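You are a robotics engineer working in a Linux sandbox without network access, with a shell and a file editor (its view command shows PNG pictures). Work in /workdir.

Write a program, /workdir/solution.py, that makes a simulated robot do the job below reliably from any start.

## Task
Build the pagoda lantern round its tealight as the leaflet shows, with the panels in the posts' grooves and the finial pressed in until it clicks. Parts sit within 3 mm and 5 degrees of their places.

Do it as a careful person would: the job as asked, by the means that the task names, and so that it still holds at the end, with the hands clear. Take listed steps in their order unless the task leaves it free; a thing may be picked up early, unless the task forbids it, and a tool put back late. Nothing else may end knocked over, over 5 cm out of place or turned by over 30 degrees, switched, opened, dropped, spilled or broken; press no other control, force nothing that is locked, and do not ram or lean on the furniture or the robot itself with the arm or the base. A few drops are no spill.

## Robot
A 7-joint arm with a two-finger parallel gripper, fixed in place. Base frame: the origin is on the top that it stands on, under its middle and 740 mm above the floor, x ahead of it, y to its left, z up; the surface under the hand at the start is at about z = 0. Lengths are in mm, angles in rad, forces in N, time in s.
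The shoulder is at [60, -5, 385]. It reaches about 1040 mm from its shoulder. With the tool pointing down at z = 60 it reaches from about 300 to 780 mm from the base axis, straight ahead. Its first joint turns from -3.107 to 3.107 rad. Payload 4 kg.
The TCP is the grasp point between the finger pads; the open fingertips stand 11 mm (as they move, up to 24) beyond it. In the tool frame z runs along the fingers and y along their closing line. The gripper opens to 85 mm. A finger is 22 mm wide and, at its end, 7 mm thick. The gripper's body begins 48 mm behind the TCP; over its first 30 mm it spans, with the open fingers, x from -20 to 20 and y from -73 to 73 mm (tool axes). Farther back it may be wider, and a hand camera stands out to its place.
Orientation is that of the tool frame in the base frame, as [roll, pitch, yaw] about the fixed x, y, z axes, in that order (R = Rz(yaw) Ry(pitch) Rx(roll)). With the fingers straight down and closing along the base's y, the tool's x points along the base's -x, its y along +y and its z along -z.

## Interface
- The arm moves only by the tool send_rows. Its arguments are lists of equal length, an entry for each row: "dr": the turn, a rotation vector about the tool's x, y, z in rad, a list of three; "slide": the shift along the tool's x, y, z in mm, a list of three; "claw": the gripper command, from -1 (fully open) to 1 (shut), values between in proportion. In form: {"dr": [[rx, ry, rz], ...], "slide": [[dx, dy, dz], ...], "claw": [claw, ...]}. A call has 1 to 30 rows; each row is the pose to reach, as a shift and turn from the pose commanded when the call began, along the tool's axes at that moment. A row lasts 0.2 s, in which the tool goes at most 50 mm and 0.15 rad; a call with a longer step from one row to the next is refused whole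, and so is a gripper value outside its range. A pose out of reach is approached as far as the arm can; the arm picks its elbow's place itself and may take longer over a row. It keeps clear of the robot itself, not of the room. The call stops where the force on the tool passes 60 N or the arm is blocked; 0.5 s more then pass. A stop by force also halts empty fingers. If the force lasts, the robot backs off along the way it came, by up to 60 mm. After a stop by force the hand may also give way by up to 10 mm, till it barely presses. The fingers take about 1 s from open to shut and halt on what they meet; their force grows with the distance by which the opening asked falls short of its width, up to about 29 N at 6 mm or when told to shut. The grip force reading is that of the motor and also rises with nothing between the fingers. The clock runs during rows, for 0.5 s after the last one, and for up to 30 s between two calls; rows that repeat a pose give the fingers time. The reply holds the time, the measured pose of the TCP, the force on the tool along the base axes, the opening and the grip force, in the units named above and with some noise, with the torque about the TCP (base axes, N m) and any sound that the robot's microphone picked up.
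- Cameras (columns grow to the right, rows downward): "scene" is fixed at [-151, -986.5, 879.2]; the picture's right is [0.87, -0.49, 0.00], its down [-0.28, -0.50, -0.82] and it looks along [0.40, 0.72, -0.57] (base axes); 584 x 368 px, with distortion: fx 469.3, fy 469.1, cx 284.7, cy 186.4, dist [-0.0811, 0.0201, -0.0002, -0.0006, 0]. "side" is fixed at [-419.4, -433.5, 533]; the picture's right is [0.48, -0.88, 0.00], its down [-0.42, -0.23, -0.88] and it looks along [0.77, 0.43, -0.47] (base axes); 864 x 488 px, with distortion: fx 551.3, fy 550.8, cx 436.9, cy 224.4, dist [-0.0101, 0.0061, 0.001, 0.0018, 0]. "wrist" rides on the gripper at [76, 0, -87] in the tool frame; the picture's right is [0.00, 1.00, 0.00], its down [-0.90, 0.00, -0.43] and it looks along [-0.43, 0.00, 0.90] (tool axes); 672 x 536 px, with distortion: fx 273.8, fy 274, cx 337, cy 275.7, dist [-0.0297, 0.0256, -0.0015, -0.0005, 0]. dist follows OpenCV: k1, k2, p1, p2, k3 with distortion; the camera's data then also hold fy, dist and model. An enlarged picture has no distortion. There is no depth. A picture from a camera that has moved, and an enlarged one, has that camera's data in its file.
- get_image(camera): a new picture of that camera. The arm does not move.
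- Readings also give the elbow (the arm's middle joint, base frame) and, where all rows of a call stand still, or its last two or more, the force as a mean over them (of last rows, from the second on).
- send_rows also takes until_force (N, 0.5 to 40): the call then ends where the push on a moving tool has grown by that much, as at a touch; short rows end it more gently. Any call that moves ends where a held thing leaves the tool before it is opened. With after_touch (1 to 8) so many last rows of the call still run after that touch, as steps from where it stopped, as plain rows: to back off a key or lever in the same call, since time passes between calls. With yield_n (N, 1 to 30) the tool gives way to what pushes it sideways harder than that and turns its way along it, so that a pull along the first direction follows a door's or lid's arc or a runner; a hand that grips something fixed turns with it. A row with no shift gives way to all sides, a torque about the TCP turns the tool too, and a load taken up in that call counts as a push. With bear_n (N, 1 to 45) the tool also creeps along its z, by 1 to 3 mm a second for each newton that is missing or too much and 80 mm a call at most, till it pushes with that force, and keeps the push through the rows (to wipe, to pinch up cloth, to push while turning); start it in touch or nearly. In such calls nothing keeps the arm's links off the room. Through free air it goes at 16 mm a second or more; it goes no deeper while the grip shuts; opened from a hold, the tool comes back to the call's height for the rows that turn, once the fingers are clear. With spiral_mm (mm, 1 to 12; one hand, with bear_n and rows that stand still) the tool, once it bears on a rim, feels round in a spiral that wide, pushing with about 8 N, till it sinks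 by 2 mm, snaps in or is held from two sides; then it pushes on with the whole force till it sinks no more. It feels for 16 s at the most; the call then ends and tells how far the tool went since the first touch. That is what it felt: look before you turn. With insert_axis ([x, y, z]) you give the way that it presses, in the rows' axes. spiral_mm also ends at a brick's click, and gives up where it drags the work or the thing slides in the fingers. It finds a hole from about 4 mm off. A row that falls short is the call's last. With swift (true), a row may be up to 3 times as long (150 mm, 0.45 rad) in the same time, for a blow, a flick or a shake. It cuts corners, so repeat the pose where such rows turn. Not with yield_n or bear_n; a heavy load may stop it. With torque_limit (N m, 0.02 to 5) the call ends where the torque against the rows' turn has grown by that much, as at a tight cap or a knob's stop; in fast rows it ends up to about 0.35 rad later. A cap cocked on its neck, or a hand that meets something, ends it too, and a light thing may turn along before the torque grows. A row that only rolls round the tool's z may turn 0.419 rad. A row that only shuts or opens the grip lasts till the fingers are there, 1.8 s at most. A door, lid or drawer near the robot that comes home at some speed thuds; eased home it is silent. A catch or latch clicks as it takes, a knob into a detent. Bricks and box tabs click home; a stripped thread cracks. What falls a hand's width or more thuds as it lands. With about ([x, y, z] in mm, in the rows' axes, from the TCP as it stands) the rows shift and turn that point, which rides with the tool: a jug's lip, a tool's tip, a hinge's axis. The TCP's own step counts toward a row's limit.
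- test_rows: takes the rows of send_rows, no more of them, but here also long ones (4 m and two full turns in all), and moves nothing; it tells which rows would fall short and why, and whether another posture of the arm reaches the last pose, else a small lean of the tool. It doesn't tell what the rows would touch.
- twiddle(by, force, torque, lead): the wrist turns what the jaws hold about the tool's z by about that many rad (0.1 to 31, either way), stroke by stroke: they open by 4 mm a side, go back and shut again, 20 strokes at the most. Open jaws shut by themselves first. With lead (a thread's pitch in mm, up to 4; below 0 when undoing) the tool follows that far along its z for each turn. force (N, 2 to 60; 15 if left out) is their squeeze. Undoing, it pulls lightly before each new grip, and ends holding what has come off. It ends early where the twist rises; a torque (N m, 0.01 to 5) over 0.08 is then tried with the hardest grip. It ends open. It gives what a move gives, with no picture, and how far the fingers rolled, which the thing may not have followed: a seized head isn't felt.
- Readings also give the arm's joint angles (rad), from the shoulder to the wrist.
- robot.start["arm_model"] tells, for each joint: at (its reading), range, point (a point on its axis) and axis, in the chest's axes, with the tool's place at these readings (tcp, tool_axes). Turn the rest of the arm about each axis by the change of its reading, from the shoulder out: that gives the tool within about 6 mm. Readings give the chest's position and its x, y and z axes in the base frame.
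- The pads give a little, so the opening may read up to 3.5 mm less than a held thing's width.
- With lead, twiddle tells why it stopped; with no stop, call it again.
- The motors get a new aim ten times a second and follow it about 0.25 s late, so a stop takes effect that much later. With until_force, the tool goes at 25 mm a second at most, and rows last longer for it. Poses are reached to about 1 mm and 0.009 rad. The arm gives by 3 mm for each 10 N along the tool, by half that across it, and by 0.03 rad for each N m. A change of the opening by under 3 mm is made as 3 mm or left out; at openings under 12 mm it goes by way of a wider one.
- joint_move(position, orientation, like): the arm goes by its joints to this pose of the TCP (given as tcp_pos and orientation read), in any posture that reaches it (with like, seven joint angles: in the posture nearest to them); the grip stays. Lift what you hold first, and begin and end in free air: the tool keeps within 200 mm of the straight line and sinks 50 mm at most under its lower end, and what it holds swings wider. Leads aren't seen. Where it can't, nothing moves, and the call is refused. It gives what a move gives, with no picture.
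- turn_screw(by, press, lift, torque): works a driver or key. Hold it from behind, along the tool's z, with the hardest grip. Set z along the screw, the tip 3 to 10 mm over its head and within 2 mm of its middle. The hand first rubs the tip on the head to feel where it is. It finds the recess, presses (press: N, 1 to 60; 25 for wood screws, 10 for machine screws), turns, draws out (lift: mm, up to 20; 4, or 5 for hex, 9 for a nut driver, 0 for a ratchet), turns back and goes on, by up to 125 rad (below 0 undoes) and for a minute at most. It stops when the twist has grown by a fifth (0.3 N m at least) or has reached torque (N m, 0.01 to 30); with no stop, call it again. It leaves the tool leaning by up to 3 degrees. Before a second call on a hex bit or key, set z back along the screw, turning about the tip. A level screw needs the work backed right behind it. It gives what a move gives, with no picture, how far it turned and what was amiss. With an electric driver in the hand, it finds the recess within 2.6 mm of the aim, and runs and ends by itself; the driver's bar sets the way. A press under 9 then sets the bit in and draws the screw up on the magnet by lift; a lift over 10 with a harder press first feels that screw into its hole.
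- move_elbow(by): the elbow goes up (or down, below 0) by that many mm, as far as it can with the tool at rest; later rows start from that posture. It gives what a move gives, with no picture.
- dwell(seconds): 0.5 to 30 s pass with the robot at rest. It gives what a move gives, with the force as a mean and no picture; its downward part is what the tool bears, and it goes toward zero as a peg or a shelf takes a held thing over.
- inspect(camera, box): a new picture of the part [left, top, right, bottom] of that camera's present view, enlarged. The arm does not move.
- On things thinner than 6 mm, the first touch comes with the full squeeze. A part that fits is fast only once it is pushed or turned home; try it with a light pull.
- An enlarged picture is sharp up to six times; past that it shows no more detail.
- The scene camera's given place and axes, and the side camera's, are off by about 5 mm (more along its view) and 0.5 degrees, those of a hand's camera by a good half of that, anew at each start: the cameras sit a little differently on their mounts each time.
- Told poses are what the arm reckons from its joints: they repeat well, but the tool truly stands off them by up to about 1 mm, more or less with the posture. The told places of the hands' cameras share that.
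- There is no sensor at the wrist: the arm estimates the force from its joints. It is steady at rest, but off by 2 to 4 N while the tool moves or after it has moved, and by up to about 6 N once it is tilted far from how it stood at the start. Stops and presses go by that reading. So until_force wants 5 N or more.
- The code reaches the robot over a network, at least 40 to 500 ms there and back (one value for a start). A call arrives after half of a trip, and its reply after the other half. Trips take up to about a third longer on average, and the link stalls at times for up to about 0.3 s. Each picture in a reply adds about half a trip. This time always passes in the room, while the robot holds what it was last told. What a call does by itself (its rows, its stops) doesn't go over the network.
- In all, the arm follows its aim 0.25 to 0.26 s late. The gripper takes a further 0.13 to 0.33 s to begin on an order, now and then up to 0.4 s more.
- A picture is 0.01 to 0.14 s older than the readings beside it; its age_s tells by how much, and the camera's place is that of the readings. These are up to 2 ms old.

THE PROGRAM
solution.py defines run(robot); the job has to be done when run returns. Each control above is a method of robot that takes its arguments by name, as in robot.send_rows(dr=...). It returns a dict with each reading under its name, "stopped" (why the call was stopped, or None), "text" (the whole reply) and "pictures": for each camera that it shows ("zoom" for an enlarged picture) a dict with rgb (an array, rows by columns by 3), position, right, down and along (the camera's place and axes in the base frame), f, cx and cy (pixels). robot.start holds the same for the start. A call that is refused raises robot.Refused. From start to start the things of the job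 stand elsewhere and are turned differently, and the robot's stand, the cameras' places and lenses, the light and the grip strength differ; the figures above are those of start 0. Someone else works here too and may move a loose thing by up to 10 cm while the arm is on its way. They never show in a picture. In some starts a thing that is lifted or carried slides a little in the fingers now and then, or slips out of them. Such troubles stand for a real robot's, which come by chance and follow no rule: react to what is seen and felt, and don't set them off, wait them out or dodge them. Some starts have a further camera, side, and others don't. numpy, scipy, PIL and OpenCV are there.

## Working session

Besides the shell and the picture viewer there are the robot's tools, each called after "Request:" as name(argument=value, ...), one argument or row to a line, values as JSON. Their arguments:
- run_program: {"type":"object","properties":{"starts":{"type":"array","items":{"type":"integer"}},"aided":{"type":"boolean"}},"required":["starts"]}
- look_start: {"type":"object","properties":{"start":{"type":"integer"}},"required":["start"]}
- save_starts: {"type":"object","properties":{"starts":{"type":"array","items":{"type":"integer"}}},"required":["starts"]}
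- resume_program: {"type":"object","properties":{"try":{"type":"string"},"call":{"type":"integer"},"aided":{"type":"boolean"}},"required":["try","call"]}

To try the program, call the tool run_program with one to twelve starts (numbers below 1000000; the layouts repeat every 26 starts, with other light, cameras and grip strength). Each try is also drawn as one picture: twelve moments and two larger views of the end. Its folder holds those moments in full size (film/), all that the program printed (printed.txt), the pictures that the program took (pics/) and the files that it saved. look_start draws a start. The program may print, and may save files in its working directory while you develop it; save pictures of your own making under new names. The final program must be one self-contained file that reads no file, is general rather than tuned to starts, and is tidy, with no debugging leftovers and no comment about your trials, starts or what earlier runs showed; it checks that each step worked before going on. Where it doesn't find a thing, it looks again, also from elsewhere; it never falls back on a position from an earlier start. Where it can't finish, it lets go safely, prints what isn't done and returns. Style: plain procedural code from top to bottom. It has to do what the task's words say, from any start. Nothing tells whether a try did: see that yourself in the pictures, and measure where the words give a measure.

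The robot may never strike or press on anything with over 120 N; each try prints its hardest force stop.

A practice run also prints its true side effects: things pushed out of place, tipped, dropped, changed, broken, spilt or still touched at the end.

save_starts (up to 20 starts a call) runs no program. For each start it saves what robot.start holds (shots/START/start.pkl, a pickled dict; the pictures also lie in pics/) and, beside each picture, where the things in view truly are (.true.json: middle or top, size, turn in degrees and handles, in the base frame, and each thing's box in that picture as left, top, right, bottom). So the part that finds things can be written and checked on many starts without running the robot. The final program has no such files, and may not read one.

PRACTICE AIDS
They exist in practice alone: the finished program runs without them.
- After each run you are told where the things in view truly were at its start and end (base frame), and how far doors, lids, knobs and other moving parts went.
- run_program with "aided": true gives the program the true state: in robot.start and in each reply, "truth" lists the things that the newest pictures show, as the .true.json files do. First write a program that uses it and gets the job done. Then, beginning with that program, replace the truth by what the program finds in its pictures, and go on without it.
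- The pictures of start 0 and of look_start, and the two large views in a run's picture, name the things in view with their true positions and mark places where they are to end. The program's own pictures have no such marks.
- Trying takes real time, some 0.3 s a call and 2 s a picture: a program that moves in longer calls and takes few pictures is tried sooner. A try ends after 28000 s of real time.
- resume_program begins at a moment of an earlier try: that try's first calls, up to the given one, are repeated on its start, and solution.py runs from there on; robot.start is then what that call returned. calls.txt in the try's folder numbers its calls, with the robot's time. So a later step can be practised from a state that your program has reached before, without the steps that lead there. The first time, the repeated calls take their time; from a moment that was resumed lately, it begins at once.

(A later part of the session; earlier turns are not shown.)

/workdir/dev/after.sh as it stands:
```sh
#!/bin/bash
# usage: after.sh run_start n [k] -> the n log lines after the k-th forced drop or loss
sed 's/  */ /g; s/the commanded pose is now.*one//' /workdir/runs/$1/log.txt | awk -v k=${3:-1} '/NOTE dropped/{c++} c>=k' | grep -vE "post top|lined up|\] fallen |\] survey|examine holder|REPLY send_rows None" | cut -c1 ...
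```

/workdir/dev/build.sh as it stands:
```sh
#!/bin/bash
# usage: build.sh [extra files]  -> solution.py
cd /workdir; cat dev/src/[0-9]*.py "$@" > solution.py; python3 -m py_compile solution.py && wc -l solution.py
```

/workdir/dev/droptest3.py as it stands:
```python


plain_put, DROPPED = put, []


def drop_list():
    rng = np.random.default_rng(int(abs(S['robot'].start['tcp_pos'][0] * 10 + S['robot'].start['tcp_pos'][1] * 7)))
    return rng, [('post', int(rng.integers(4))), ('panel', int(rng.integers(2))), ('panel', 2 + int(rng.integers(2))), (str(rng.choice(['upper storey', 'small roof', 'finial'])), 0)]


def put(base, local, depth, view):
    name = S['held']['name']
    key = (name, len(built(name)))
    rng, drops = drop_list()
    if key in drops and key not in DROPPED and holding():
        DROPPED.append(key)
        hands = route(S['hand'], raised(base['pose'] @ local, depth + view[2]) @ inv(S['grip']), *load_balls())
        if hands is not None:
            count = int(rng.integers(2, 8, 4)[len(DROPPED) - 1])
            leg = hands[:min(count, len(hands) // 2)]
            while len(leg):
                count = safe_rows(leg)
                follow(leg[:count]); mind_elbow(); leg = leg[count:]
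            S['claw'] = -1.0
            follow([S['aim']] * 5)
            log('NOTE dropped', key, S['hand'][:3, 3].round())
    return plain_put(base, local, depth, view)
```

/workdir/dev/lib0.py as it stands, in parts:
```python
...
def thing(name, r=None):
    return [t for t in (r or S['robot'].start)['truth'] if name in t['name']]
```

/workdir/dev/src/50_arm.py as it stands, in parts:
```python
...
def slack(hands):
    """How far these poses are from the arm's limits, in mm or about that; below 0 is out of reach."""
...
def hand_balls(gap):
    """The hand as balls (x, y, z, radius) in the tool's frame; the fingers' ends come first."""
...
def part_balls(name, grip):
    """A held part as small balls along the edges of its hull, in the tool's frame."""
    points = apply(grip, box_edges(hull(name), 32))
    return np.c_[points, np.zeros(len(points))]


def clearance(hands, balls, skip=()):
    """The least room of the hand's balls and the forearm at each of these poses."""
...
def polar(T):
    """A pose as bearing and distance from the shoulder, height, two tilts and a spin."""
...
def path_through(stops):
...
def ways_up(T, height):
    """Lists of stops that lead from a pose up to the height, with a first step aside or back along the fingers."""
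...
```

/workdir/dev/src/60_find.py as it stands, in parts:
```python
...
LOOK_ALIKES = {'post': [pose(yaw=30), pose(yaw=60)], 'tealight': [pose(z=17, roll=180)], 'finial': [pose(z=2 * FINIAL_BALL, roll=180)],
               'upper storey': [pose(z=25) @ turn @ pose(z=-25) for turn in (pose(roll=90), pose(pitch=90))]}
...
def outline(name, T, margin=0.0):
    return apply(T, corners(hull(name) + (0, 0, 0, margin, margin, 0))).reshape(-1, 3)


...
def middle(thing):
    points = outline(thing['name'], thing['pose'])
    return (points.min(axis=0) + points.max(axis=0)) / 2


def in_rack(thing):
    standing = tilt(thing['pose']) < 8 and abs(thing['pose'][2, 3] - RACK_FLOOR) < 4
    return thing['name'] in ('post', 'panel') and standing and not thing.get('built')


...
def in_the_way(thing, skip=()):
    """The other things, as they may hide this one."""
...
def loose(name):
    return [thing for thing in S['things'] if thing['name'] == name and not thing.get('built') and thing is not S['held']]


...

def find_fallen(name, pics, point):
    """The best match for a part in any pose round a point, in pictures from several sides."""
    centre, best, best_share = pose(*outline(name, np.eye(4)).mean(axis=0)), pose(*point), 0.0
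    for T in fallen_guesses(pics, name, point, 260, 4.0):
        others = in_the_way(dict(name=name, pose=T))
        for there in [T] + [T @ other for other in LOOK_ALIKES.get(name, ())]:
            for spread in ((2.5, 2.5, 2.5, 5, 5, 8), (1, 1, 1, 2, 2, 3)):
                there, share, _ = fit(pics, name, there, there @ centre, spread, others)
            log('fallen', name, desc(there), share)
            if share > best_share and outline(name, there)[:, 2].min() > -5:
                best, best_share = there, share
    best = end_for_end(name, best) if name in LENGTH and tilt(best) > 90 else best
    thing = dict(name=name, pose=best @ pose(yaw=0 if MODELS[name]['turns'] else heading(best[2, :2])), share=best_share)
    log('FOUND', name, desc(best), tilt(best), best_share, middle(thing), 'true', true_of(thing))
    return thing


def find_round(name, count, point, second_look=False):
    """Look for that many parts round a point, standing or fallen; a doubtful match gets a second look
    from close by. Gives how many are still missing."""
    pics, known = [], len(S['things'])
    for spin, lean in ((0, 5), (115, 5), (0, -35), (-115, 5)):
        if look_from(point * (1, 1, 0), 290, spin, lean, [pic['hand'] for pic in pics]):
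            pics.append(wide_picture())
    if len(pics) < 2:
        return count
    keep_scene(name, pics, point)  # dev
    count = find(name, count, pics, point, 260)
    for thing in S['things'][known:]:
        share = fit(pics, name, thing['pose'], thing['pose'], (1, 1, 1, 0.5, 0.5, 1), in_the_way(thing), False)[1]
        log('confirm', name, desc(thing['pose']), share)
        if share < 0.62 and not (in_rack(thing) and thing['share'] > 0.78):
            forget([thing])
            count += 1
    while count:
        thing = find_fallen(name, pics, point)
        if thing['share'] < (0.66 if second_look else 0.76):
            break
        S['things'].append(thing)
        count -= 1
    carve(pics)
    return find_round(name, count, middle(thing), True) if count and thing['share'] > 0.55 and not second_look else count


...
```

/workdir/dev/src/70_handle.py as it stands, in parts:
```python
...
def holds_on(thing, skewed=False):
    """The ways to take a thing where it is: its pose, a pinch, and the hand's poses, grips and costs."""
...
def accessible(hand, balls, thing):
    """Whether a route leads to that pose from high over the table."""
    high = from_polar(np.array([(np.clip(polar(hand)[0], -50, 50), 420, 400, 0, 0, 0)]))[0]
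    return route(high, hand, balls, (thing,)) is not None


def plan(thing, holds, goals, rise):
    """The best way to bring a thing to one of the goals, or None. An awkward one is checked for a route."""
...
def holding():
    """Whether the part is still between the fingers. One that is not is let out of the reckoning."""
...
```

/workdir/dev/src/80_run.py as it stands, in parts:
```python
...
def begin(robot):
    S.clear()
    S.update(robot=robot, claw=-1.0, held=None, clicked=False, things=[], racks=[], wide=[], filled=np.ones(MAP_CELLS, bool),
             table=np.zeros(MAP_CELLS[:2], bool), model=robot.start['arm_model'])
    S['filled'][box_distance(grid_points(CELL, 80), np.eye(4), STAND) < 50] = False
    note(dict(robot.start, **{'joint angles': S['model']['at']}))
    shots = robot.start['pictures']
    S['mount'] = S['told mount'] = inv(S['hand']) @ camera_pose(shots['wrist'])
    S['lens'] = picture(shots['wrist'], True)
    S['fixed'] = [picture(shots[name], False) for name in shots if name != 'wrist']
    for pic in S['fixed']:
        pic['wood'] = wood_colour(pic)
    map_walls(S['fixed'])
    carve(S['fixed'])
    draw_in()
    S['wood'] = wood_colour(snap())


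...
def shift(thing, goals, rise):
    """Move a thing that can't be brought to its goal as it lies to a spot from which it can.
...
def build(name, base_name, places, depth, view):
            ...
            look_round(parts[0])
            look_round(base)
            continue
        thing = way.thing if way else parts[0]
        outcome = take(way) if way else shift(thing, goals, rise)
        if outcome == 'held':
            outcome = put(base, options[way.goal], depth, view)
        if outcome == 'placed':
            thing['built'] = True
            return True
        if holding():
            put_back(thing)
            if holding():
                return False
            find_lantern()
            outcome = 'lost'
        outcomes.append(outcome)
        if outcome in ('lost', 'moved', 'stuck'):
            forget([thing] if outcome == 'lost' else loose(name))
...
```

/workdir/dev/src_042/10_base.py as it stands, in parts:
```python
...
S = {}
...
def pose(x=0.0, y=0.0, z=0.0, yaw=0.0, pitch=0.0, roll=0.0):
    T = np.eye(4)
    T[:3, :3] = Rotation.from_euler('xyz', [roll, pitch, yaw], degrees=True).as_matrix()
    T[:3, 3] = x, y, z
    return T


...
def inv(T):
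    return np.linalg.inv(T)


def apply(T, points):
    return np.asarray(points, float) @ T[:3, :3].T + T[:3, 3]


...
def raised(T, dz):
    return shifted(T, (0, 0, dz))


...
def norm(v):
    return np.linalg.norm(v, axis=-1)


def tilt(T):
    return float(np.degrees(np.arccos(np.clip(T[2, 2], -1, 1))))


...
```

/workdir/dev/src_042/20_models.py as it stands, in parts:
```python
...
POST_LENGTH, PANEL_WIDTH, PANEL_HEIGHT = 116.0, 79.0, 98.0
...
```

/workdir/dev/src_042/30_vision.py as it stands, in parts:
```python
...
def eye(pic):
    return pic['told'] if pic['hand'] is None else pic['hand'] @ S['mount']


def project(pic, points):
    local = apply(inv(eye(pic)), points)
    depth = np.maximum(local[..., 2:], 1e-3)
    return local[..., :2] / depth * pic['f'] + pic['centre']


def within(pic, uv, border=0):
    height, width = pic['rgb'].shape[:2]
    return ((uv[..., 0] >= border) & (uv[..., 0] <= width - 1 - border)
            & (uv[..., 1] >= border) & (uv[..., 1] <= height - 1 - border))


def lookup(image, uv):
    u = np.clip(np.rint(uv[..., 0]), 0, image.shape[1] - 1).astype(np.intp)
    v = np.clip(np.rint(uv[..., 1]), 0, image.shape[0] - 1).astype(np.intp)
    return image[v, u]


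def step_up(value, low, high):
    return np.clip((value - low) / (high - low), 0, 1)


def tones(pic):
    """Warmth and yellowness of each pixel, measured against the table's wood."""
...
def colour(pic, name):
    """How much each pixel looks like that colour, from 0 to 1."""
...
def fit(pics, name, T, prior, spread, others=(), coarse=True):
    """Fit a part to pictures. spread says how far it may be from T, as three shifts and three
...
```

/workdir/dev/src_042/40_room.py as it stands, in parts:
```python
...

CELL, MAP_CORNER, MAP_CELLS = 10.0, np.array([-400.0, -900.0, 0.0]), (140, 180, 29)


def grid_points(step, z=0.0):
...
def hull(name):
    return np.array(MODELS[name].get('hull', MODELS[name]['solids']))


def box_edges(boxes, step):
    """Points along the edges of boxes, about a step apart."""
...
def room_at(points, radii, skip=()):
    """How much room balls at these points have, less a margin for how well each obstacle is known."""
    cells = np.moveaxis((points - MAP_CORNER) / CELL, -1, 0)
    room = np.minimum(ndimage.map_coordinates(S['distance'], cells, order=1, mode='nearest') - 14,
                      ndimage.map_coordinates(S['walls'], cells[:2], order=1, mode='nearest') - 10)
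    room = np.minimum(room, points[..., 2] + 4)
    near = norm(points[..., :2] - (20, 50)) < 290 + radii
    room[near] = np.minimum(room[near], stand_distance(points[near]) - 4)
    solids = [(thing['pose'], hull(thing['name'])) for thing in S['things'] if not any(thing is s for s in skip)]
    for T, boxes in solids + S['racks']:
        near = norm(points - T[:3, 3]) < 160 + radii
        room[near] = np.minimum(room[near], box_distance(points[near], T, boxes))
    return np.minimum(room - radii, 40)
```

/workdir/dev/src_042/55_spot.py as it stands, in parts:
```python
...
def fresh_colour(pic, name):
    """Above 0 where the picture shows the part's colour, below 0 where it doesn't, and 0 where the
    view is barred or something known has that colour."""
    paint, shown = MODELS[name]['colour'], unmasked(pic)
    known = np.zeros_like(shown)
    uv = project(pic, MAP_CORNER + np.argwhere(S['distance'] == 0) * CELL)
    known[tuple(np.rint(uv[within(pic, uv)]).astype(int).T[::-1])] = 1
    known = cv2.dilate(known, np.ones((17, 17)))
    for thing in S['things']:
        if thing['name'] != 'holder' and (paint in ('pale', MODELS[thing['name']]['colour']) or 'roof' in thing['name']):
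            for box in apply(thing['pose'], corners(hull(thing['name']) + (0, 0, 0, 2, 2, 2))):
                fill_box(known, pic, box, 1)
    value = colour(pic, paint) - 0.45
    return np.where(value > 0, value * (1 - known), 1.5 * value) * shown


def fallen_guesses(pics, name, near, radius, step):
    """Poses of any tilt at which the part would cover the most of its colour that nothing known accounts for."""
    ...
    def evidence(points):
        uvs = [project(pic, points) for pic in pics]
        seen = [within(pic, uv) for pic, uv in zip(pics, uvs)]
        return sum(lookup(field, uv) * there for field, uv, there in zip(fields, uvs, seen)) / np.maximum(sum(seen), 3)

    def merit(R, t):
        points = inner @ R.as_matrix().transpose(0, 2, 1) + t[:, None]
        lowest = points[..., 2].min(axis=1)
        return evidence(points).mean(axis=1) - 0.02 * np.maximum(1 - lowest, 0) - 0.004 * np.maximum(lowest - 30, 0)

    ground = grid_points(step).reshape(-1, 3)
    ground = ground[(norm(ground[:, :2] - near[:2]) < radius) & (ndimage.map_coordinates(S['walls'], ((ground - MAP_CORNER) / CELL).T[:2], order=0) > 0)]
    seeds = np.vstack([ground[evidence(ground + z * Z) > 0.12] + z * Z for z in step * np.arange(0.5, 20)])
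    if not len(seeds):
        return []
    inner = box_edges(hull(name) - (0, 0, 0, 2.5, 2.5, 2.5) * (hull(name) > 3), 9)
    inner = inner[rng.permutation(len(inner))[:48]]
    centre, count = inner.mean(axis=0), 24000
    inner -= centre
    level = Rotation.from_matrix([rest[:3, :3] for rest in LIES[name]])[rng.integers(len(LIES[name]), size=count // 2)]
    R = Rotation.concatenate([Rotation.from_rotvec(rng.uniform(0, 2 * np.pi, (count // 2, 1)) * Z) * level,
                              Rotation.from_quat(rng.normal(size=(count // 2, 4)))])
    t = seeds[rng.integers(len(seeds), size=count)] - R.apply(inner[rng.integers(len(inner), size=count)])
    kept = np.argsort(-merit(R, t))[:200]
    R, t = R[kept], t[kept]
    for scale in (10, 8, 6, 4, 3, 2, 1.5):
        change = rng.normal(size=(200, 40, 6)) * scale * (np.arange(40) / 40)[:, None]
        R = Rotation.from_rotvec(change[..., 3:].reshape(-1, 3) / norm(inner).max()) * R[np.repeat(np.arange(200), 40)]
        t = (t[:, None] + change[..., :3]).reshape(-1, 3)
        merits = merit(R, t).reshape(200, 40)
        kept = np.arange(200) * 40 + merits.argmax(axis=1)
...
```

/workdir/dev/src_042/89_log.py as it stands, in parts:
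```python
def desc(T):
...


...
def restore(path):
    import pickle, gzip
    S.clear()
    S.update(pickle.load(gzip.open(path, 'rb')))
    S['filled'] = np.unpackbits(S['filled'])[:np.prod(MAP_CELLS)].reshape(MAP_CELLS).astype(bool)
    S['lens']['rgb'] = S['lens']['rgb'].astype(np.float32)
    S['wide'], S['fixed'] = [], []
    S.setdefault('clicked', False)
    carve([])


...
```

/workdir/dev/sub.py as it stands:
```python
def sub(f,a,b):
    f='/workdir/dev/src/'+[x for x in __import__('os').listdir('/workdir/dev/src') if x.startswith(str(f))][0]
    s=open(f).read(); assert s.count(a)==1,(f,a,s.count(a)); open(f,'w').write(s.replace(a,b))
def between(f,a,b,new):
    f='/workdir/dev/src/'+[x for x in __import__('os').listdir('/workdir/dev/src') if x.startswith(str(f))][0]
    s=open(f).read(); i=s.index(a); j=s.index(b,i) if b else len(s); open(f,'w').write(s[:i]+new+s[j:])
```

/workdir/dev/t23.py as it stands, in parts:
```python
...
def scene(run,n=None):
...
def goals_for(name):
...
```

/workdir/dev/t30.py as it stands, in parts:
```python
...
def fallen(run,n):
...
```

View /workdir/out/a.png

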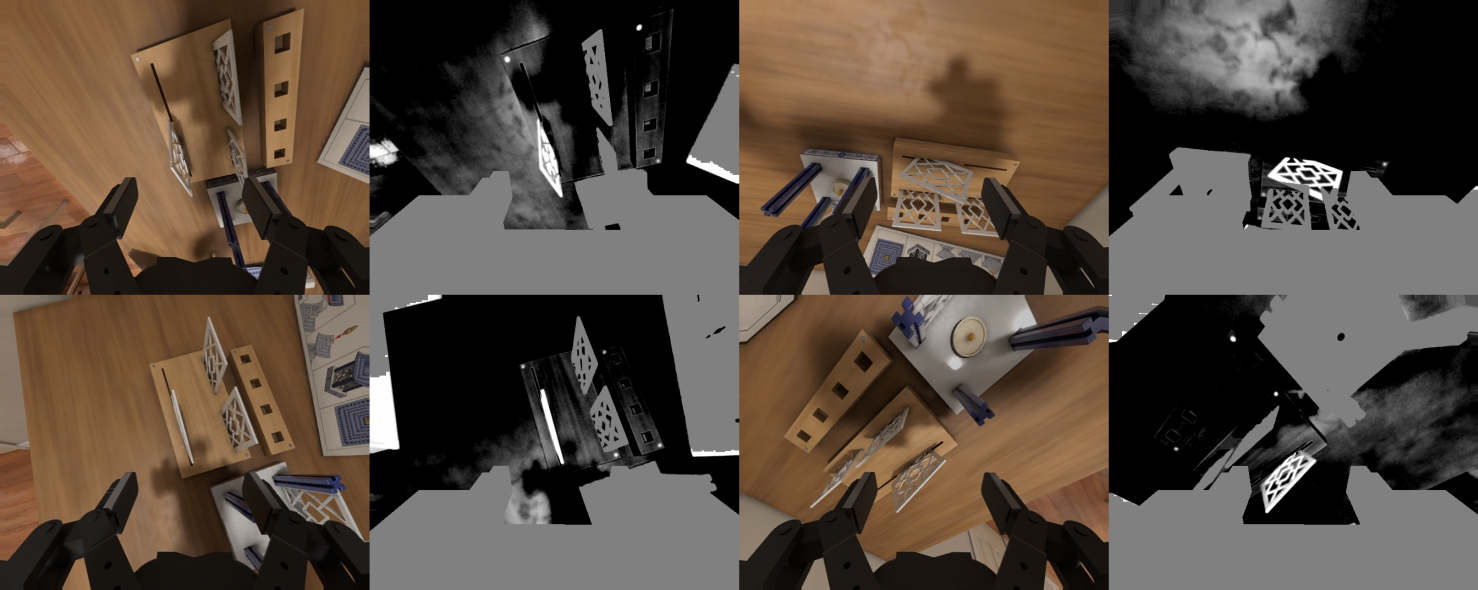

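```bash
cd /workdir && cat > dev/t32.py <<'P'
import sys; args=sys.argv[1:]; sys.argv=sys.argv[:1]
exec(open('/workdir/dev/t30.py').read())
def log(*a): pass
if args and args[0]=='w':
    name,pics,point=scene('043_start10',273)
    w=tones(pics[1])[0]; print('glare',np.percentile(w[20:150,150:350],[1,10,50]),'panel',np.percentile(w[290:340,290:420],[1,10,20,30]))
    sys.exit()
exec(open('/tmp/patch.py').read())
rows=[]
for f in sorted(glob.glob('runs/04[23]_start*/state_scene_*'))[int(args[0])::2]:
    run=f.split('/')[1]; n=int(f.split('_')[-1].split('.')[0])
    name,pics,point=scene(run,n)
    key=name.split()[-1] if 'roof' not in name else name
    cand=[t for t in S['truth'] if key in t['name'] and all(norm(middle(o)-t['centre'])>12 for o in S['things'] if o['name']==name) and norm(np.array(t['centre'][:2])-point[:2])<260 and t['centre'][2]<100]
    cand=[t for t in cand if not (t['tilt']<8 and name in('post','panel') and abs(t['foot_top_z'][0]-8)<2)]
    if not cand: continue
    t=time.time(); th=find_fallen(name,pics,point)
    print(run,n,name,cand[0]['centre'],cand[0]['tilt'],'err %.0f share %.2f tilt %.0f t %.0f'%(min(norm(middle(th)-c['centre']) for c in cand),th['share'],tilt(th['pose']),time.time()-t),flush=True)
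P
python3 dev/t32.py w; echo "" > /tmp/patch.py; export OMP_NUM_THREADS=1 OPENBLAS_NUM_THREADS=1; (timeout 560 python3 dev/t32.py 0 > /tmp/a0.txt 2>&1 & timeout 560 python3 dev/t32.py 1 > /tmp/a1.txt 2>&1; wait); sort /tmp/a0.txt /tmp/a1.txt | cut -c1-130
```

```text
glare [-0.32 -0.29 -0.22] panel [-0.58 -0.55 -0.52 -0.49]
042_start0 237 panel [302.0, 231.0, 2.0] 90 err 1 share 0.75 tilt 90 t 11
042_start0 265 panel [302.0, 231.0, 2.0] 90 err 1 share 0.88 tilt 90 t 8
042_start0 372 large roof [259.0, 283.0, 27.0] 180 err 11 share 0.29 tilt 4 t 13
042_start0 409 large roof [259.0, 283.0, 27.0] 180 err 34 share 0.39 tilt 1 t 12
042_start0 422 large roof [259.0, 283.0, 27.0] 180 err 33 share 0.38 tilt 0 t 13
042_start0 434 large roof [259.0, 283.0, 27.0] 180 err 33 share 0.39 tilt 1 t 13
042_start0 473 large roof [259.0, 283.0, 27.0] 180 err 34 share 0.38 tilt 1 t 13
042_start0 485 large roof [259.0, 283.0, 27.0] 180 err 34 share 0.36 tilt 0 t 13
042_start0 497 large roof [259.0, 283.0, 27.0] 180 err 33 share 0.37 tilt 1 t 13
042_start10 218 panel [469.0, 219.0, 30.0] 90 err 1 share 0.91 tilt 90 t 12
042_start16 236 panel [439.0, 321.0, 18.0] 69 err 1 share 0.86 tilt 69 t 12
042_start2 219 panel [440.0, 182.0, 18.0] 104 err 1 share 0.89 tilt 76 t 12
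042_start24 236 panel [404.0, -88.0, 2.0] 90 err 1 share 0.80 tilt 90 t 9
042_start3 223 panel [438.0, 123.0, 16.0] 76 err 1 share 0.83 tilt 75 t 12
042_start8 219 panel [569.0, 325.0, 55.0] 58 err 1 share 0.82 tilt 58 t 13
042_start8 310 panel [564.0, 330.0, 30.0] 90 err 1 share 0.88 tilt 90 t 14
042_start8 402 small roof [303.0, -177.0, 23.0] 0 err 1 share 0.88 tilt 0 t 13
043_start10 273 panel [517.0, 255.0, 63.0] 66 err 302 share 0.41 tilt 77 t 6
043_start12 130 tealight [459.0, -44.0, 17.0] 0 err 5 share 0.39 tilt 122 t 13
043_start12 234 post [392.0, 392.0, 44.0] 76 err 1 share 0.77 tilt 76 t 30
043_start12 441 panel [265.0, 428.0, 66.0] 17 err 206 share 0.69 tilt 90 t 11
043_start12 533 small roof [181.0, -347.0, 23.0] 0 err 2 share 0.90 tilt 0 t 12
043_start16 157 post [526.0, 170.0, 35.0] 90 err 0 share 0.85 tilt 90 t 32
043_start16 270 panel [548.0, 357.0, 66.0] 17 err 290 share 0.43 tilt 44 t 6
043_start16 367 panel [524.0, 220.0, 66.0] 163 err 165 share 0.59 tilt 87 t 9
043_start16 389 panel [524.0, 220.0, 66.0] 163 err 203 share 0.68 tilt 87 t 12
043_start16 432 panel [524.0, 220.0, 66.0] 163 err 215 share 0.52 tilt 90 t 13
043_start19 226 panel [78.0, 287.0, 2.0] 90 err 1 share 0.90 tilt 90 t 11
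043_start19 346 panel [78.0, 287.0, 2.0] 90 err 1 share 0.93 tilt 90 t 13
043_start19 385 panel [78.0, 287.0, 2.0] 90 err 1 share 0.93 tilt 90 t 12
043_start21 141 post [678.0, 206.0, 47.0] 47 err 1 share 0.83 tilt 47 t 30
043_start21 252 panel [653.0, 335.0, 36.0] 90 err 1 share 0.81 tilt 89 t 10
043_start21 327 panel [556.0, 174.0, 2.0] 90 err 2 share 0.86 tilt 90 t 6
043_start21 445 finial [289.0, -108.0, 10.0] 106 err 0 share 0.77 tilt 102 t 15
043_start25 149 post [356.0, 538.0, 84.0] 0 err 1 share 0.77 tilt 0 t 17
043_start25 317 panel [185.0, 643.0, 64.0] 10 err 255 share 0.49 tilt 53 t 7
043_start25 395 upper storey [370.0, 90.0, 21.0] 90 err 2 share 0.82 tilt 90 t 28
043_start3 155 post [601.0, 3.0, 8.0] 90 err 1 share 0.93 tilt 90 t 32
043_start3 224 post [601.0, 3.0, 8.0] 90 err 1 share 0.92 tilt 90 t 32
043_start3 248 post [601.0, 3.0, 8.0] 90 err 1 share 0.90 tilt 90 t 31
043_start4 176 post [385.0, 489.0, 58.0] 57 err 1 share 0.85 tilt 57 t 31
043_start4 264 post [385.0, 489.0, 58.0] 57 err 1 share 0.83 tilt 58 t 28
```

```bash
cd /workdir && W=170 dev/after.sh 043_start16 900 2 | grep -vE "examine |base plinth|plan panel|held panel|lowered|confirm" | head -36
```

```text
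[258 680 91] NOTE dropped ('panel', 0) [545. 353. 250.]
[258 680 91] LOST panel [ 544.7 353.4 249.5 -179.83 0.07 45.06] true ([548.0, 357.0, 66.0], -135.0, 17, [8.0, 124.0])
[286 746 100] take panel [552.6 363.63 7.97 1.24 -1.26 45.49] moved [-3.38 1.93 -0.18] 0.65 true ([548.0, 357.0, 66.0], -135.0, 17, [8.0, 124.0])
[290 756 100] gap 3.2 32.1 [ 0.24 0.47 -0.24]
[296 775 102] MISSED panel 100.27 feeling
[306 802 104] placed panel [ 0.26 0.44 -0.34 0.12 0.2 0.48] 0.89 true ([220.0, 236.0, 73.0], -155.0, 0, [24.0, 122.0])
[311 815 105] take panel [464.46 274.19 6.63 0.02 0.19 44.89] moved [-1.72 0.42 0.52] 0.84 true ([466.0, 275.0, 57.0], -135.0, 0, [8.0, 106.0])
[315 825 105] gap 2.8 33.2 [-0.19 -0.15 0.37]
[326 856 106] placed panel [ 0.16 -0.39 -0.18 0.17 0.08 0.12] 0.9 true ([278.0, 215.0, 73.0], -66.0, 0, [24.0, 122.0])
[330 864 107] take panel [521.34 217.73 7.07 0.07 0.12 44.88] moved [-1.59 0.93 0.71] 0.9 true ([523.0, 218.0, 57.0], -135.0, 0, [8.0, 106.0])
[334 874 107] gap 2.8 32.5 [ 0.05 0.08 -0.66]
[345 905 109] placed panel [ 0.03 -0.06 -0.04 0.15 -0.03 0.19] 0.95 true ([257.0, 156.0, 73.0], -155.0, 0, [24.0, 122.0])
[349 914 109] take panel [600.69 296.69 6.96 0.07 -0.04 44.86] moved [-1.4 0.95 0.34] 0.77 true ([602.0, 298.0, 57.0], -135.0, 0, [8.0, 106.0])
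[353 924 109] gap 2.8 32.5 [0.1 0.08 0.17]
[356 932 110] NOTE dropped ('panel', 3) [603. 299. 196.]
[356 932 110] LOST panel [ 603.4 299. 196.2 -179.9 8.03 44.96] true ([524.0, 220.0, 66.0], 45.0, 163, [8.0, 125.0])
[377 986 125] FOUND panel [552.32 83.4 7.67 -20.79 -2.65 -23.01] 20.96 0.62 [557.17 100.24 53.43] true ([524.0, 220.0, 66.0], 45.0, 163, [8.0, 125.0])
[402 1061 147] FOUND panel [541.69 -15.08 6.29 87.45 2.93 154.11] 87.45 0.68 [562.96 29. 8.47] true ([524.0, 220.0, 66.0], 45.0, 163, [8.0, 125.0])
[445 1173 159] take panel [536.24 233.64 8.26 0.4 -0.68 45.53] moved [-3.17 0.76 0.15] 0.59 true ([524.0, 220.0, 66.0], 45.0, 163, [8.0, 125.0])
[449 1183 159] gap 2.8 32.6 [0.71 0.27 0.14]
[460 1207 161] MISSED panel 108.92 feeling
[461 1210 161] NO ROUTE to place [ 53. 232. 248. 2. -1. 62.]
[466 1222 162] set down 5.88
[473 1237 164] lantern [237.42 196.05 -0.45 -0.13 -0.13 24.27] 0.65
[498 1298 179] FOUND panel [ 280.6 520.6 30.58 82.78 -52.52 -157.4 ] 85.61 0.16 [266.43 567.36 34.33] true ([220.0, 236.0, 73.0], -155.0, 0, [24.0, 122.0])
[563 1489 209] FOUND panel [205.26 982.14 43.85 64.18 -85.86 18.31] 88.2 0.1 [198.9 933.58 45.39] true ([220.0, 236.0, 73.0], -155.0, 0, [24.0, 122.0])
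[582 1542 226] FOUND panel [178.19 944.34 59.55 -13.37 69.6 -88.5 ] 70.18 0.1 [190.68 899.97 76.17] true ([220.0, 236.0, 73.0], -155.0, 0, [24.0, 122.0])
[607 1616 243] FOUND panel [202.67 865.26 47.66 2.08 -88.44 -72.73] 88.44 0.24 [186.44 911.47 48.99] true ([220.0, 236.0, 73.0], -155.0, 0, [24.0, 122.0])
[665 1785 274] FOUND panel [272.5 970.81 8.78 81. -13.38 37.69] 81.25 0.07 [300.68 931.43 16.24] true ([220.0, 236.0, 73.0], -155.0, 0, [24.0, 122.0])
[688 1858 293] FOUND panel [ 277.77 953.55 20. -89.62 4.69 -135.36] 89.62 0.16 [312.18 918.67 20.33] true ([220.0, 236.0, 73.0], -155.0, 0, [24.0, 122.0])
[710 1923 308] FOUND panel [347.72 878.37 32.05 -84.41 7.38 32.7 ] 84.46 0.13 [321.89 919.74 36.78] true ([220.0, 236.0, 73.0], -155.0, 0, [24.0, 122.0])
[711 1938 308] END rss 555
```

```bash
cd /workdir && python3 - <<'P'
s=open('dev/t32.py').read()
s=s.replace("    name,pics,point=scene(run,n)\n    key","    if len(args)>1 and not any('%s_%d'%(run,n)==a or '%s_'%run==a for a in args[1:]): continue\n    name,pics,point=scene(run,n)\n    key")
open('dev/t32.py','w').write(s)
exec(open('dev/sub.py').read())
sub('55',"""    value = colour(pic, paint) - 0.45
""","""    value = step_up(tones(pic)[0], -0.24, -0.48) if paint == 'pale' else colour(pic, paint)
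    value = cv2.morphologyEx(np.float32(value), cv2.MORPH_CLOSE, np.ones((9, 9))) - 0.45
""")
sub('55',"""    seeds = np.vstack([ground[evidence(ground + z * Z) > 0.12] + z * Z for z in step * np.arange(0.5, 20)])
    if not len(seeds):
        return []
""","""    seeds = np.vstack([ground + z * Z for z in np.arange(step / 2, 130, step)])
    weights = np.maximum(evidence(seeds) - 0.12, 0) ** 2
    if not weights.any():
        return []
""")
sub('55',"seeds[rng.integers(len(seeds), size=count)]","rng.choice(seeds, count, p=weights / weights.sum())")
P
dev/build.sh dev/droptest3.py; export OMP_NUM_THREADS=1 OPENBLAS_NUM_THREADS=1; (timeout 560 python3 dev/t32.py 0 > /tmp/a0.txt 2>&1 & timeout 560 python3 dev/t32.py 1 > /tmp/a1.txt 2>&1; wait); sort /tmp/a0.txt /tmp/a1.txt | grep -v "large roof" | sed 's/\[.*\]//' | cut -c1-130
```

```text
2131 solution.py
042_start0 237 panel  90 err 1 share 0.75 tilt 89 t 13
042_start0 265 panel  90 err 1 share 0.88 tilt 90 t 10
042_start10 218 panel  90 err 1 share 0.91 tilt 90 t 13
042_start16 236 panel  69 err 1 share 0.87 tilt 69 t 12
042_start2 219 panel  104 err 1 share 0.89 tilt 76 t 11
042_start24 236 panel  90 err 2 share 0.80 tilt 90 t 10
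042_start3 223 panel  76 err 1 share 0.83 tilt 75 t 10
042_start8 219 panel  58 err 1 share 0.82 tilt 58 t 12
042_start8 310 panel  90 err 1 share 0.88 tilt 90 t 10
042_start8 402 small roof  0 err 1 share 0.88 tilt 0 t 11
043_start10 273 panel  66 err 293 share 0.44 tilt 49 t 6
043_start12 130 tealight  0 err 8 share 0.37 tilt 118 t 10
043_start12 234 post  76 err 1 share 0.78 tilt 76 t 34
043_start12 441 panel  17 err 205 share 0.47 tilt 60 t 11
043_start12 533 small roof  0 err 2 share 0.90 tilt 0 t 11
043_start16 157 post  90 err 0 share 0.86 tilt 90 t 34
043_start16 270 panel  17 err 295 share 0.46 tilt 44 t 7
043_start16 367 panel  163 err 122 share 0.70 tilt 19 t 8
043_start16 389 panel  163 err 224 share 0.56 tilt 89 t 12
043_start16 432 panel  163 err 216 share 0.52 tilt 89 t 12
043_start19 226 panel  90 err 1 share 0.90 tilt 90 t 11
043_start19 346 panel  90 err 1 share 0.93 tilt 90 t 12
043_start19 385 panel  90 err 1 share 0.92 tilt 90 t 13
043_start21 141 post  47 err 1 share 0.83 tilt 47 t 32
043_start21 252 panel  90 err 1 share 0.81 tilt 89 t 12
043_start21 327 panel  90 err 2 share 0.86 tilt 90 t 11
043_start21 445 finial  106 err 0 share 0.78 tilt 102 t 14
043_start25 149 post  0 err 1 share 0.77 tilt 0 t 19
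043_start25 317 panel  10 err 258 share 0.48 tilt 57 t 8
043_start25 395 upper storey  90 err 2 share 0.82 tilt 90 t 29
043_start3 155 post  90 err 1 share 0.93 tilt 90 t 30
043_start3 224 post  90 err 1 share 0.92 tilt 90 t 30
043_start3 248 post  90 err 2 share 0.89 tilt 90 t 31
043_start4 176 post  57 err 1 share 0.85 tilt 57 t 31
043_start4 264 post  57 err 1 share 0.83 tilt 58 t 30
```

```bash
cd /workdir && cat > dev/t33.py <<'P'
import sys; sys.argv=sys.argv[:1]
exec(open('/workdir/dev/t30.py').read())
for run,n,c,yaw,tl in (('043_start10',273,(517,255,63),45,66),('043_start12',441,(265,428,66),90,17),('043_start16',270,(548,357,66),45,17),('043_start16',367,(524,220,66),45,17),('043_start25',317,(185,643,64),90,10)):
    name,pics,point=scene(run,n); fields=[fresh_colour(p,name) for p in pics]
    inner=box_edges(hull(name)-(0,0,0,2.5,2.5,2.5)*(hull(name)>3),9)
    def ev(T): 
        P=apply(T,inner); return np.round([np.mean(lookup(f,project(p,P))*within(p,project(p,P))) for p,f in zip(pics,fields)],2)
    print(run,n,[ (t['name'],middle(t).round()) for t in S['things'] if t['name']=='panel' and not t.get('built')])
    for s in (1,-1):
        T=pose(*c,yaw,s*tl)@pose(z=-49); print(' true',s,ev(T),round(fit(pics,name,T,T@pose(z=49),(2.5,2.5,2.5,5,5,8),in_the_way(dict(name=name,pose=T)))[1],2))
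    for T in fallen_guesses(pics,name,point,260,4.0)[:8:3]: print('  guess',middle(dict(name=name,pose=T)).round(),ev(T))
P
python3 dev/t33.py
```

```text
043_start10 273 [('panel', array([637., 263.,  56.])), ('panel', array([558., 184.,  57.]))]
 true 1 [ 0.17  0.24  0.31 -0.08] 0.88
 true -1 [-0.03 -0.08  0.3  -0.27] 0.36
  guess [410. 528.  44.] [0.1  0.   0.49 0.  ]
  guess [403. 525.  46.] [0.12 0.   0.48 0.  ]
  guess [421. 520.  55.] [0.08 0.   0.49 0.  ]
043_start12 441 []
 true 1 [-0.41 -0.07  0.04 -0.24] 0.78
 true -1 [-0.45 -0.42  0.04 -0.4 ] 0.28
  guess [474. 382.  37.] [0.06 0.03 0.09 0.09]
  guess [439. 440.  44.] [0.04 0.   0.13 0.09]
  guess [480. 397.  40.] [0.04 0.02 0.07 0.1 ]
043_start16 270 [('panel', array([602., 297.,  56.])), ('panel', array([466., 275.,  55.])), ('panel', array([523., 218.,  55.]))]
 true 1 [-0.06  0.22  0.38  0.14] 0.77
 true -1 [-0.02 -0.19  0.35 -0.27] 0.36
  guess [524. 333.  70.] [ 0.15 -0.    0.06 -0.02]
  guess [395. 638.  57.] [0.05 0.   0.2  0.  ]
  guess [453. 649.  39.] [0.03 0.   0.19 0.  ]
043_start16 367 []
 true 1 [-0.21  0.11  0.06  0.19] 0.75
 true -1 [-0.21 -0.08  0.03 -0.26] 0.37
  guess [551.  97.  42.] [0.04 0.15 0.   0.28]
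  guess [512.  62.  10.] [0.08 0.16 0.   0.14]
  guess [514.  63.  19.] [0.08 0.16 0.   0.14]
043_start25 317 []
 true 1 [-0.25  0.25  0.18 -0.14] 0.72
 true -1 [-0.22 -0.16  0.18 -0.34] 0.7
  guess [115. 888.  47.] [-0.01  0.45  0.47  0.  ]
  guess [123. 882.  54.] [-0.01  0.45  0.46  0.  ]
  guess [134. 893.  43.] [0.   0.45 0.45 0.  ]
```

```bash
cd /workdir && python3 - <<'P'
exec(open('dev/sub.py').read())
sub('55',"""    value = step_up(tones(pic)[0], -0.24, -0.48) if paint == 'pale' else colour(pic, paint)
    value = cv2.morphologyEx(np.float32(value), cv2.MORPH_CLOSE, np.ones((9, 9))) - 0.45
""","""    value = colour(pic, paint) - 0.45
""")
between('60',"def find_fallen(","    best = end_for_end",'''def crooked_guesses(point):
    """The poses in which a panel may stand in one of the empty slots near a point."""
    slots = [T for T, boxes in S['racks'] if boxes[0, 3] > PANEL_WIDTH / 2 and norm(T[:2, 3] - point[:2]) < 260
             and all(norm((T - panel['pose'])[:2, 3]) > 25 for panel in loose('panel'))]
    return [T @ pose(z=56, pitch=a) @ pose(z=-PANEL_HEIGHT / 2) for T in slots[:4] for a in (0, 18, -18, 42, -42, 66, -66, 90)]


def find_fallen(name, pics, point):
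    """The best match for a part in any pose round a point, in pictures from several sides."""
    centre, best, best_share = pose(*outline(name, np.eye(4)).mean(axis=0)), pose(*point), 0.0
    tries = [(T @ other, (2.5, 2.5, 2.5, 5, 5, 8)) for T in fallen_guesses(pics, name, point, 260, 4.0)
             for other in [pose()] + LOOK_ALIKES.get(name, [])]
    tries += [(T, (9, 1, 7, 1.5, 6, 1)) for T in crooked_guesses(point) if name == 'panel']
    for T, first_spread in tries:
        others = in_the_way(dict(name=name, pose=T))
        for spread in (first_spread, (1, 1, 1, 2, 2, 3)):
            T, share, _ = fit(pics, name, T, T @ centre, spread, others)
        log('fallen', name, desc(T), share)
        if share > best_share and outline(name, T)[:, 2].min() > -5:
            best, best_share = T, share
''')
sub('60',"if share < 0.62 and not (in_rack(thing) and thing['share'] > 0.78):","if max(share, thing['share']) < 0.8 if in_rack(thing) else share < 0.62:")
P
dev/build.sh dev/droptest3.py; export OMP_NUM_THREADS=1 OPENBLAS_NUM_THREADS=1; A="043_start10_ 043_start12_441 043_start16_270 043_start16_367 043_start16_389 043_start25_317 043_start21_ 042_start8_ 042_start10_ 042_start16_"; (timeout 560 python3 dev/t32.py 0 $A > /tmp/a0.txt 2>&1 & timeout 560 python3 dev/t32.py 1 $A > /tmp/a1.txt 2>&1; wait); sort /tmp/a0.txt /tmp/a1.txt | grep -v "large roof" | sed 's/\[.*\]//' | cut -c1-130
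cat > dev/t34.py <<'P'
import sys; sys.argv=sys.argv[:1]
exec(open('/workdir/dev/t30.py').read())
name,pics,th=fallen('043_start4',264)
H=holds_on(th,True); print([(h[1].point[2],len(h[2]),h[4].min().round()) for h in H])
T,pinch,picks,grips,cost=min(H,key=lambda h:h[4].min()); k=cost.argmin()
start=raised(picks[k],30); balls=np.vstack([hand_balls(16),part_balls(name,grips[k])])
print(polar(start).round(),clearance(start[None],balls,(th,)),slack(start[None]))
for st in ways_up(start,260)[::6]:
    Hh=path_through(st); print(np.round(st[1]-st[0]),clearance(Hh,balls,(th,)).round().astype(int),slack(Hh).round().astype(int))
P
python3 dev/t34.py
```

```text
2139 solution.py
042_start10 218 panel  90 err 1 share 0.91 tilt 90 t 45
042_start16 236 panel  69 err 1 share 0.86 tilt 69 t 47
042_start8 219 panel  58 err 1 share 0.82 tilt 58 t 43
042_start8 310 panel  90 err 1 share 0.88 tilt 90 t 43
042_start8 402 small roof  0 err 1 share 0.88 tilt 0 t 11
043_start10 273 panel  66 err 1 share 0.88 tilt 66 t 30
043_start12 441 panel  17 err 1 share 0.78 tilt 17 t 50
043_start16 270 panel  17 err 0 share 0.77 tilt 17 t 21
043_start16 367 panel  163 err 1 share 0.75 tilt 17 t 53
043_start16 389 panel  163 err 1 share 0.81 tilt 17 t 47
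043_start21 141 post  47 err 1 share 0.83 tilt 47 t 32
043_start21 252 panel  90 err 1 share 0.81 tilt 89 t 33
043_start21 327 panel  90 err 1 share 0.87 tilt 90 t 57
043_start21 445 finial  106 err 0 share 0.78 tilt 102 t 15
043_start25 317 panel  10 err 1 share 0.72 tilt 10 t 47
FOUND post [ 335.8  489.1   26.1   -5.2  -57.6 -173.8] 57.7 0.8 [384.9 489.2  57.1] true ([385.0, 489.0, 58.0], -89.0, 57, [20.0, 96.0])
[(np.float64(86.0), 4, np.float64(29.0)), (np.float64(70.0), 2, np.float64(26.0))]
[ 58. 579.  93. -12. -11. 124.] [-3.73] [31.95]
[0. 0. 0. 0. 0. 0.] [-4 -4 -4 -4 -5 -5 -5] [32 41 51 62 73 77 74]
[ 0.  0. 70.  0.  0.  0.] [-4 -4 -4 -4 -4 -4 -5 -5] [32 36 41 45 57 70 78 74]
[ 0. 50.  0.  0.  0.  0.] [ -4 -14 -14 -18 -21 -14 -14 -14 -14] [32 38 44 53 63 74 78 77 69]
[  0.   0. 130.   0.   0.   0.] [-4 -4 -4 -4 -4 -4 -4 -5 -5] [32 37 42 47 53 59 70 78 74]
[  0. -50.   0.   0.   0.   0.] [ -4 -14  -6  -6  -7  -7   2   2  10] [32 27 22 30 40 51 63 75 74]
[12. 20.  0.  0.  0.  0.] [-4  2  9 -1 -5 -1 16 40 40 40 40] [32 33 34 35 36 45 55 66 78 77 74]
[-12.  20.   0.   0.   0.   0.] [ -4 -14 -34 -55 -60 -57 -46 -42 -35 -31 -23] [32 33 34 35 36 45 55 66 78 77 74]
[  1. -10.  48.  -0.   0.  -1.] [-4 -5 -5 -4  1  2  2] [32 36 40 52 65 80 75]
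[  1. -10.  48.  -0.   0.  -1.] [-4 -5 -5 -4  8 11 10 13] [32 36 40 44 49 62 77 77]
[  1. -10.  48.  -0.   0.  -1.] [-4 -5 -5 -4  8 17 30 29 27 26] [32 36 40 44 49 55 61 70 80 80]
```

```bash
cd /workdir && python3 - <<'P'
exec(open('dev/sub.py').read())
sub('40',"mode='nearest') - 14,","mode='nearest') - S['margin'],")
sub('40',"CELL, MAP_CORNER, MAP_CELLS = 10.0, np.array([-400.0, -900.0, 0.0]), (140, 180, 29)\n","CELL, MAP_CORNER, MAP_CELLS = 10.0, np.array([-400.0, -900.0, 0.0]), (140, 180, 29)\nMARGIN, SLIM_MARGIN = 14.0, 5.0  # from what the map holds; a fallen part may leave no more than the slim one\n")
sub('80',"claw=-1.0, held=None, clicked=False, things=[], racks=[], wide=[], filled=np.ones(MAP_CELLS, bool),\n             table=np.zeros(MAP_CELLS[:2], bool), model","claw=-1.0, held=None, clicked=False, things=[], racks=[], wide=[], margin=MARGIN,\n             filled=np.ones(MAP_CELLS, bool), table=np.zeros(MAP_CELLS[:2], bool), model")
sub('80',"""            thing['built'] = True
            return True
        if holding():""","""            thing['built'], S['margin'] = True, MARGIN
            return True
        S['margin'] = SLIM_MARGIN
        if holding():""")
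sub('89',"    S.setdefault('clicked', False)\n","    S.setdefault('clicked', False)\n    S.setdefault('margin', MARGIN)\n")
P
dev/build.sh dev/droptest3.py
cat > dev/t35.py <<'P'
import sys; sys.argv=sys.argv[:1]
exec(open('/workdir/dev/t30.py').read())
def log(*a): pass
for run,n in (('043_start3',248),('043_start4',264),('043_start10',273),('043_start16',389),('043_start19',385)):
    name,pics,th=fallen(run,n); S['margin']=5; t=time.time()
    goals,rise=goals_for(name); WAY=plan(th,holds_on(th),goals,rise); how='direct'
    if not WAY: how='shift'; shift(th,goals,rise)
    ok=None
    if WAY:
        grip=inv(WAY.pick)@WAY.pose; balls=np.vstack([hand_balls(WAY.pinch.width),part_balls(name,grip)])
        ok=accessible(raised(WAY.pick,30),balls,th)
    print(run,how,WAY and round(WAY.cost),ok,round(time.time()-t),flush=True)
P
rm -f /tmp/th_043_start10* ; timeout 560 python3 dev/t35.py
```

```text
2142 solution.py
043_start3 direct 52 True 1
043_start4 shift 48 True 17
043_start10 direct 63 True 0
043_start16 direct 20 True 0
043_start19 shift None None 0
```

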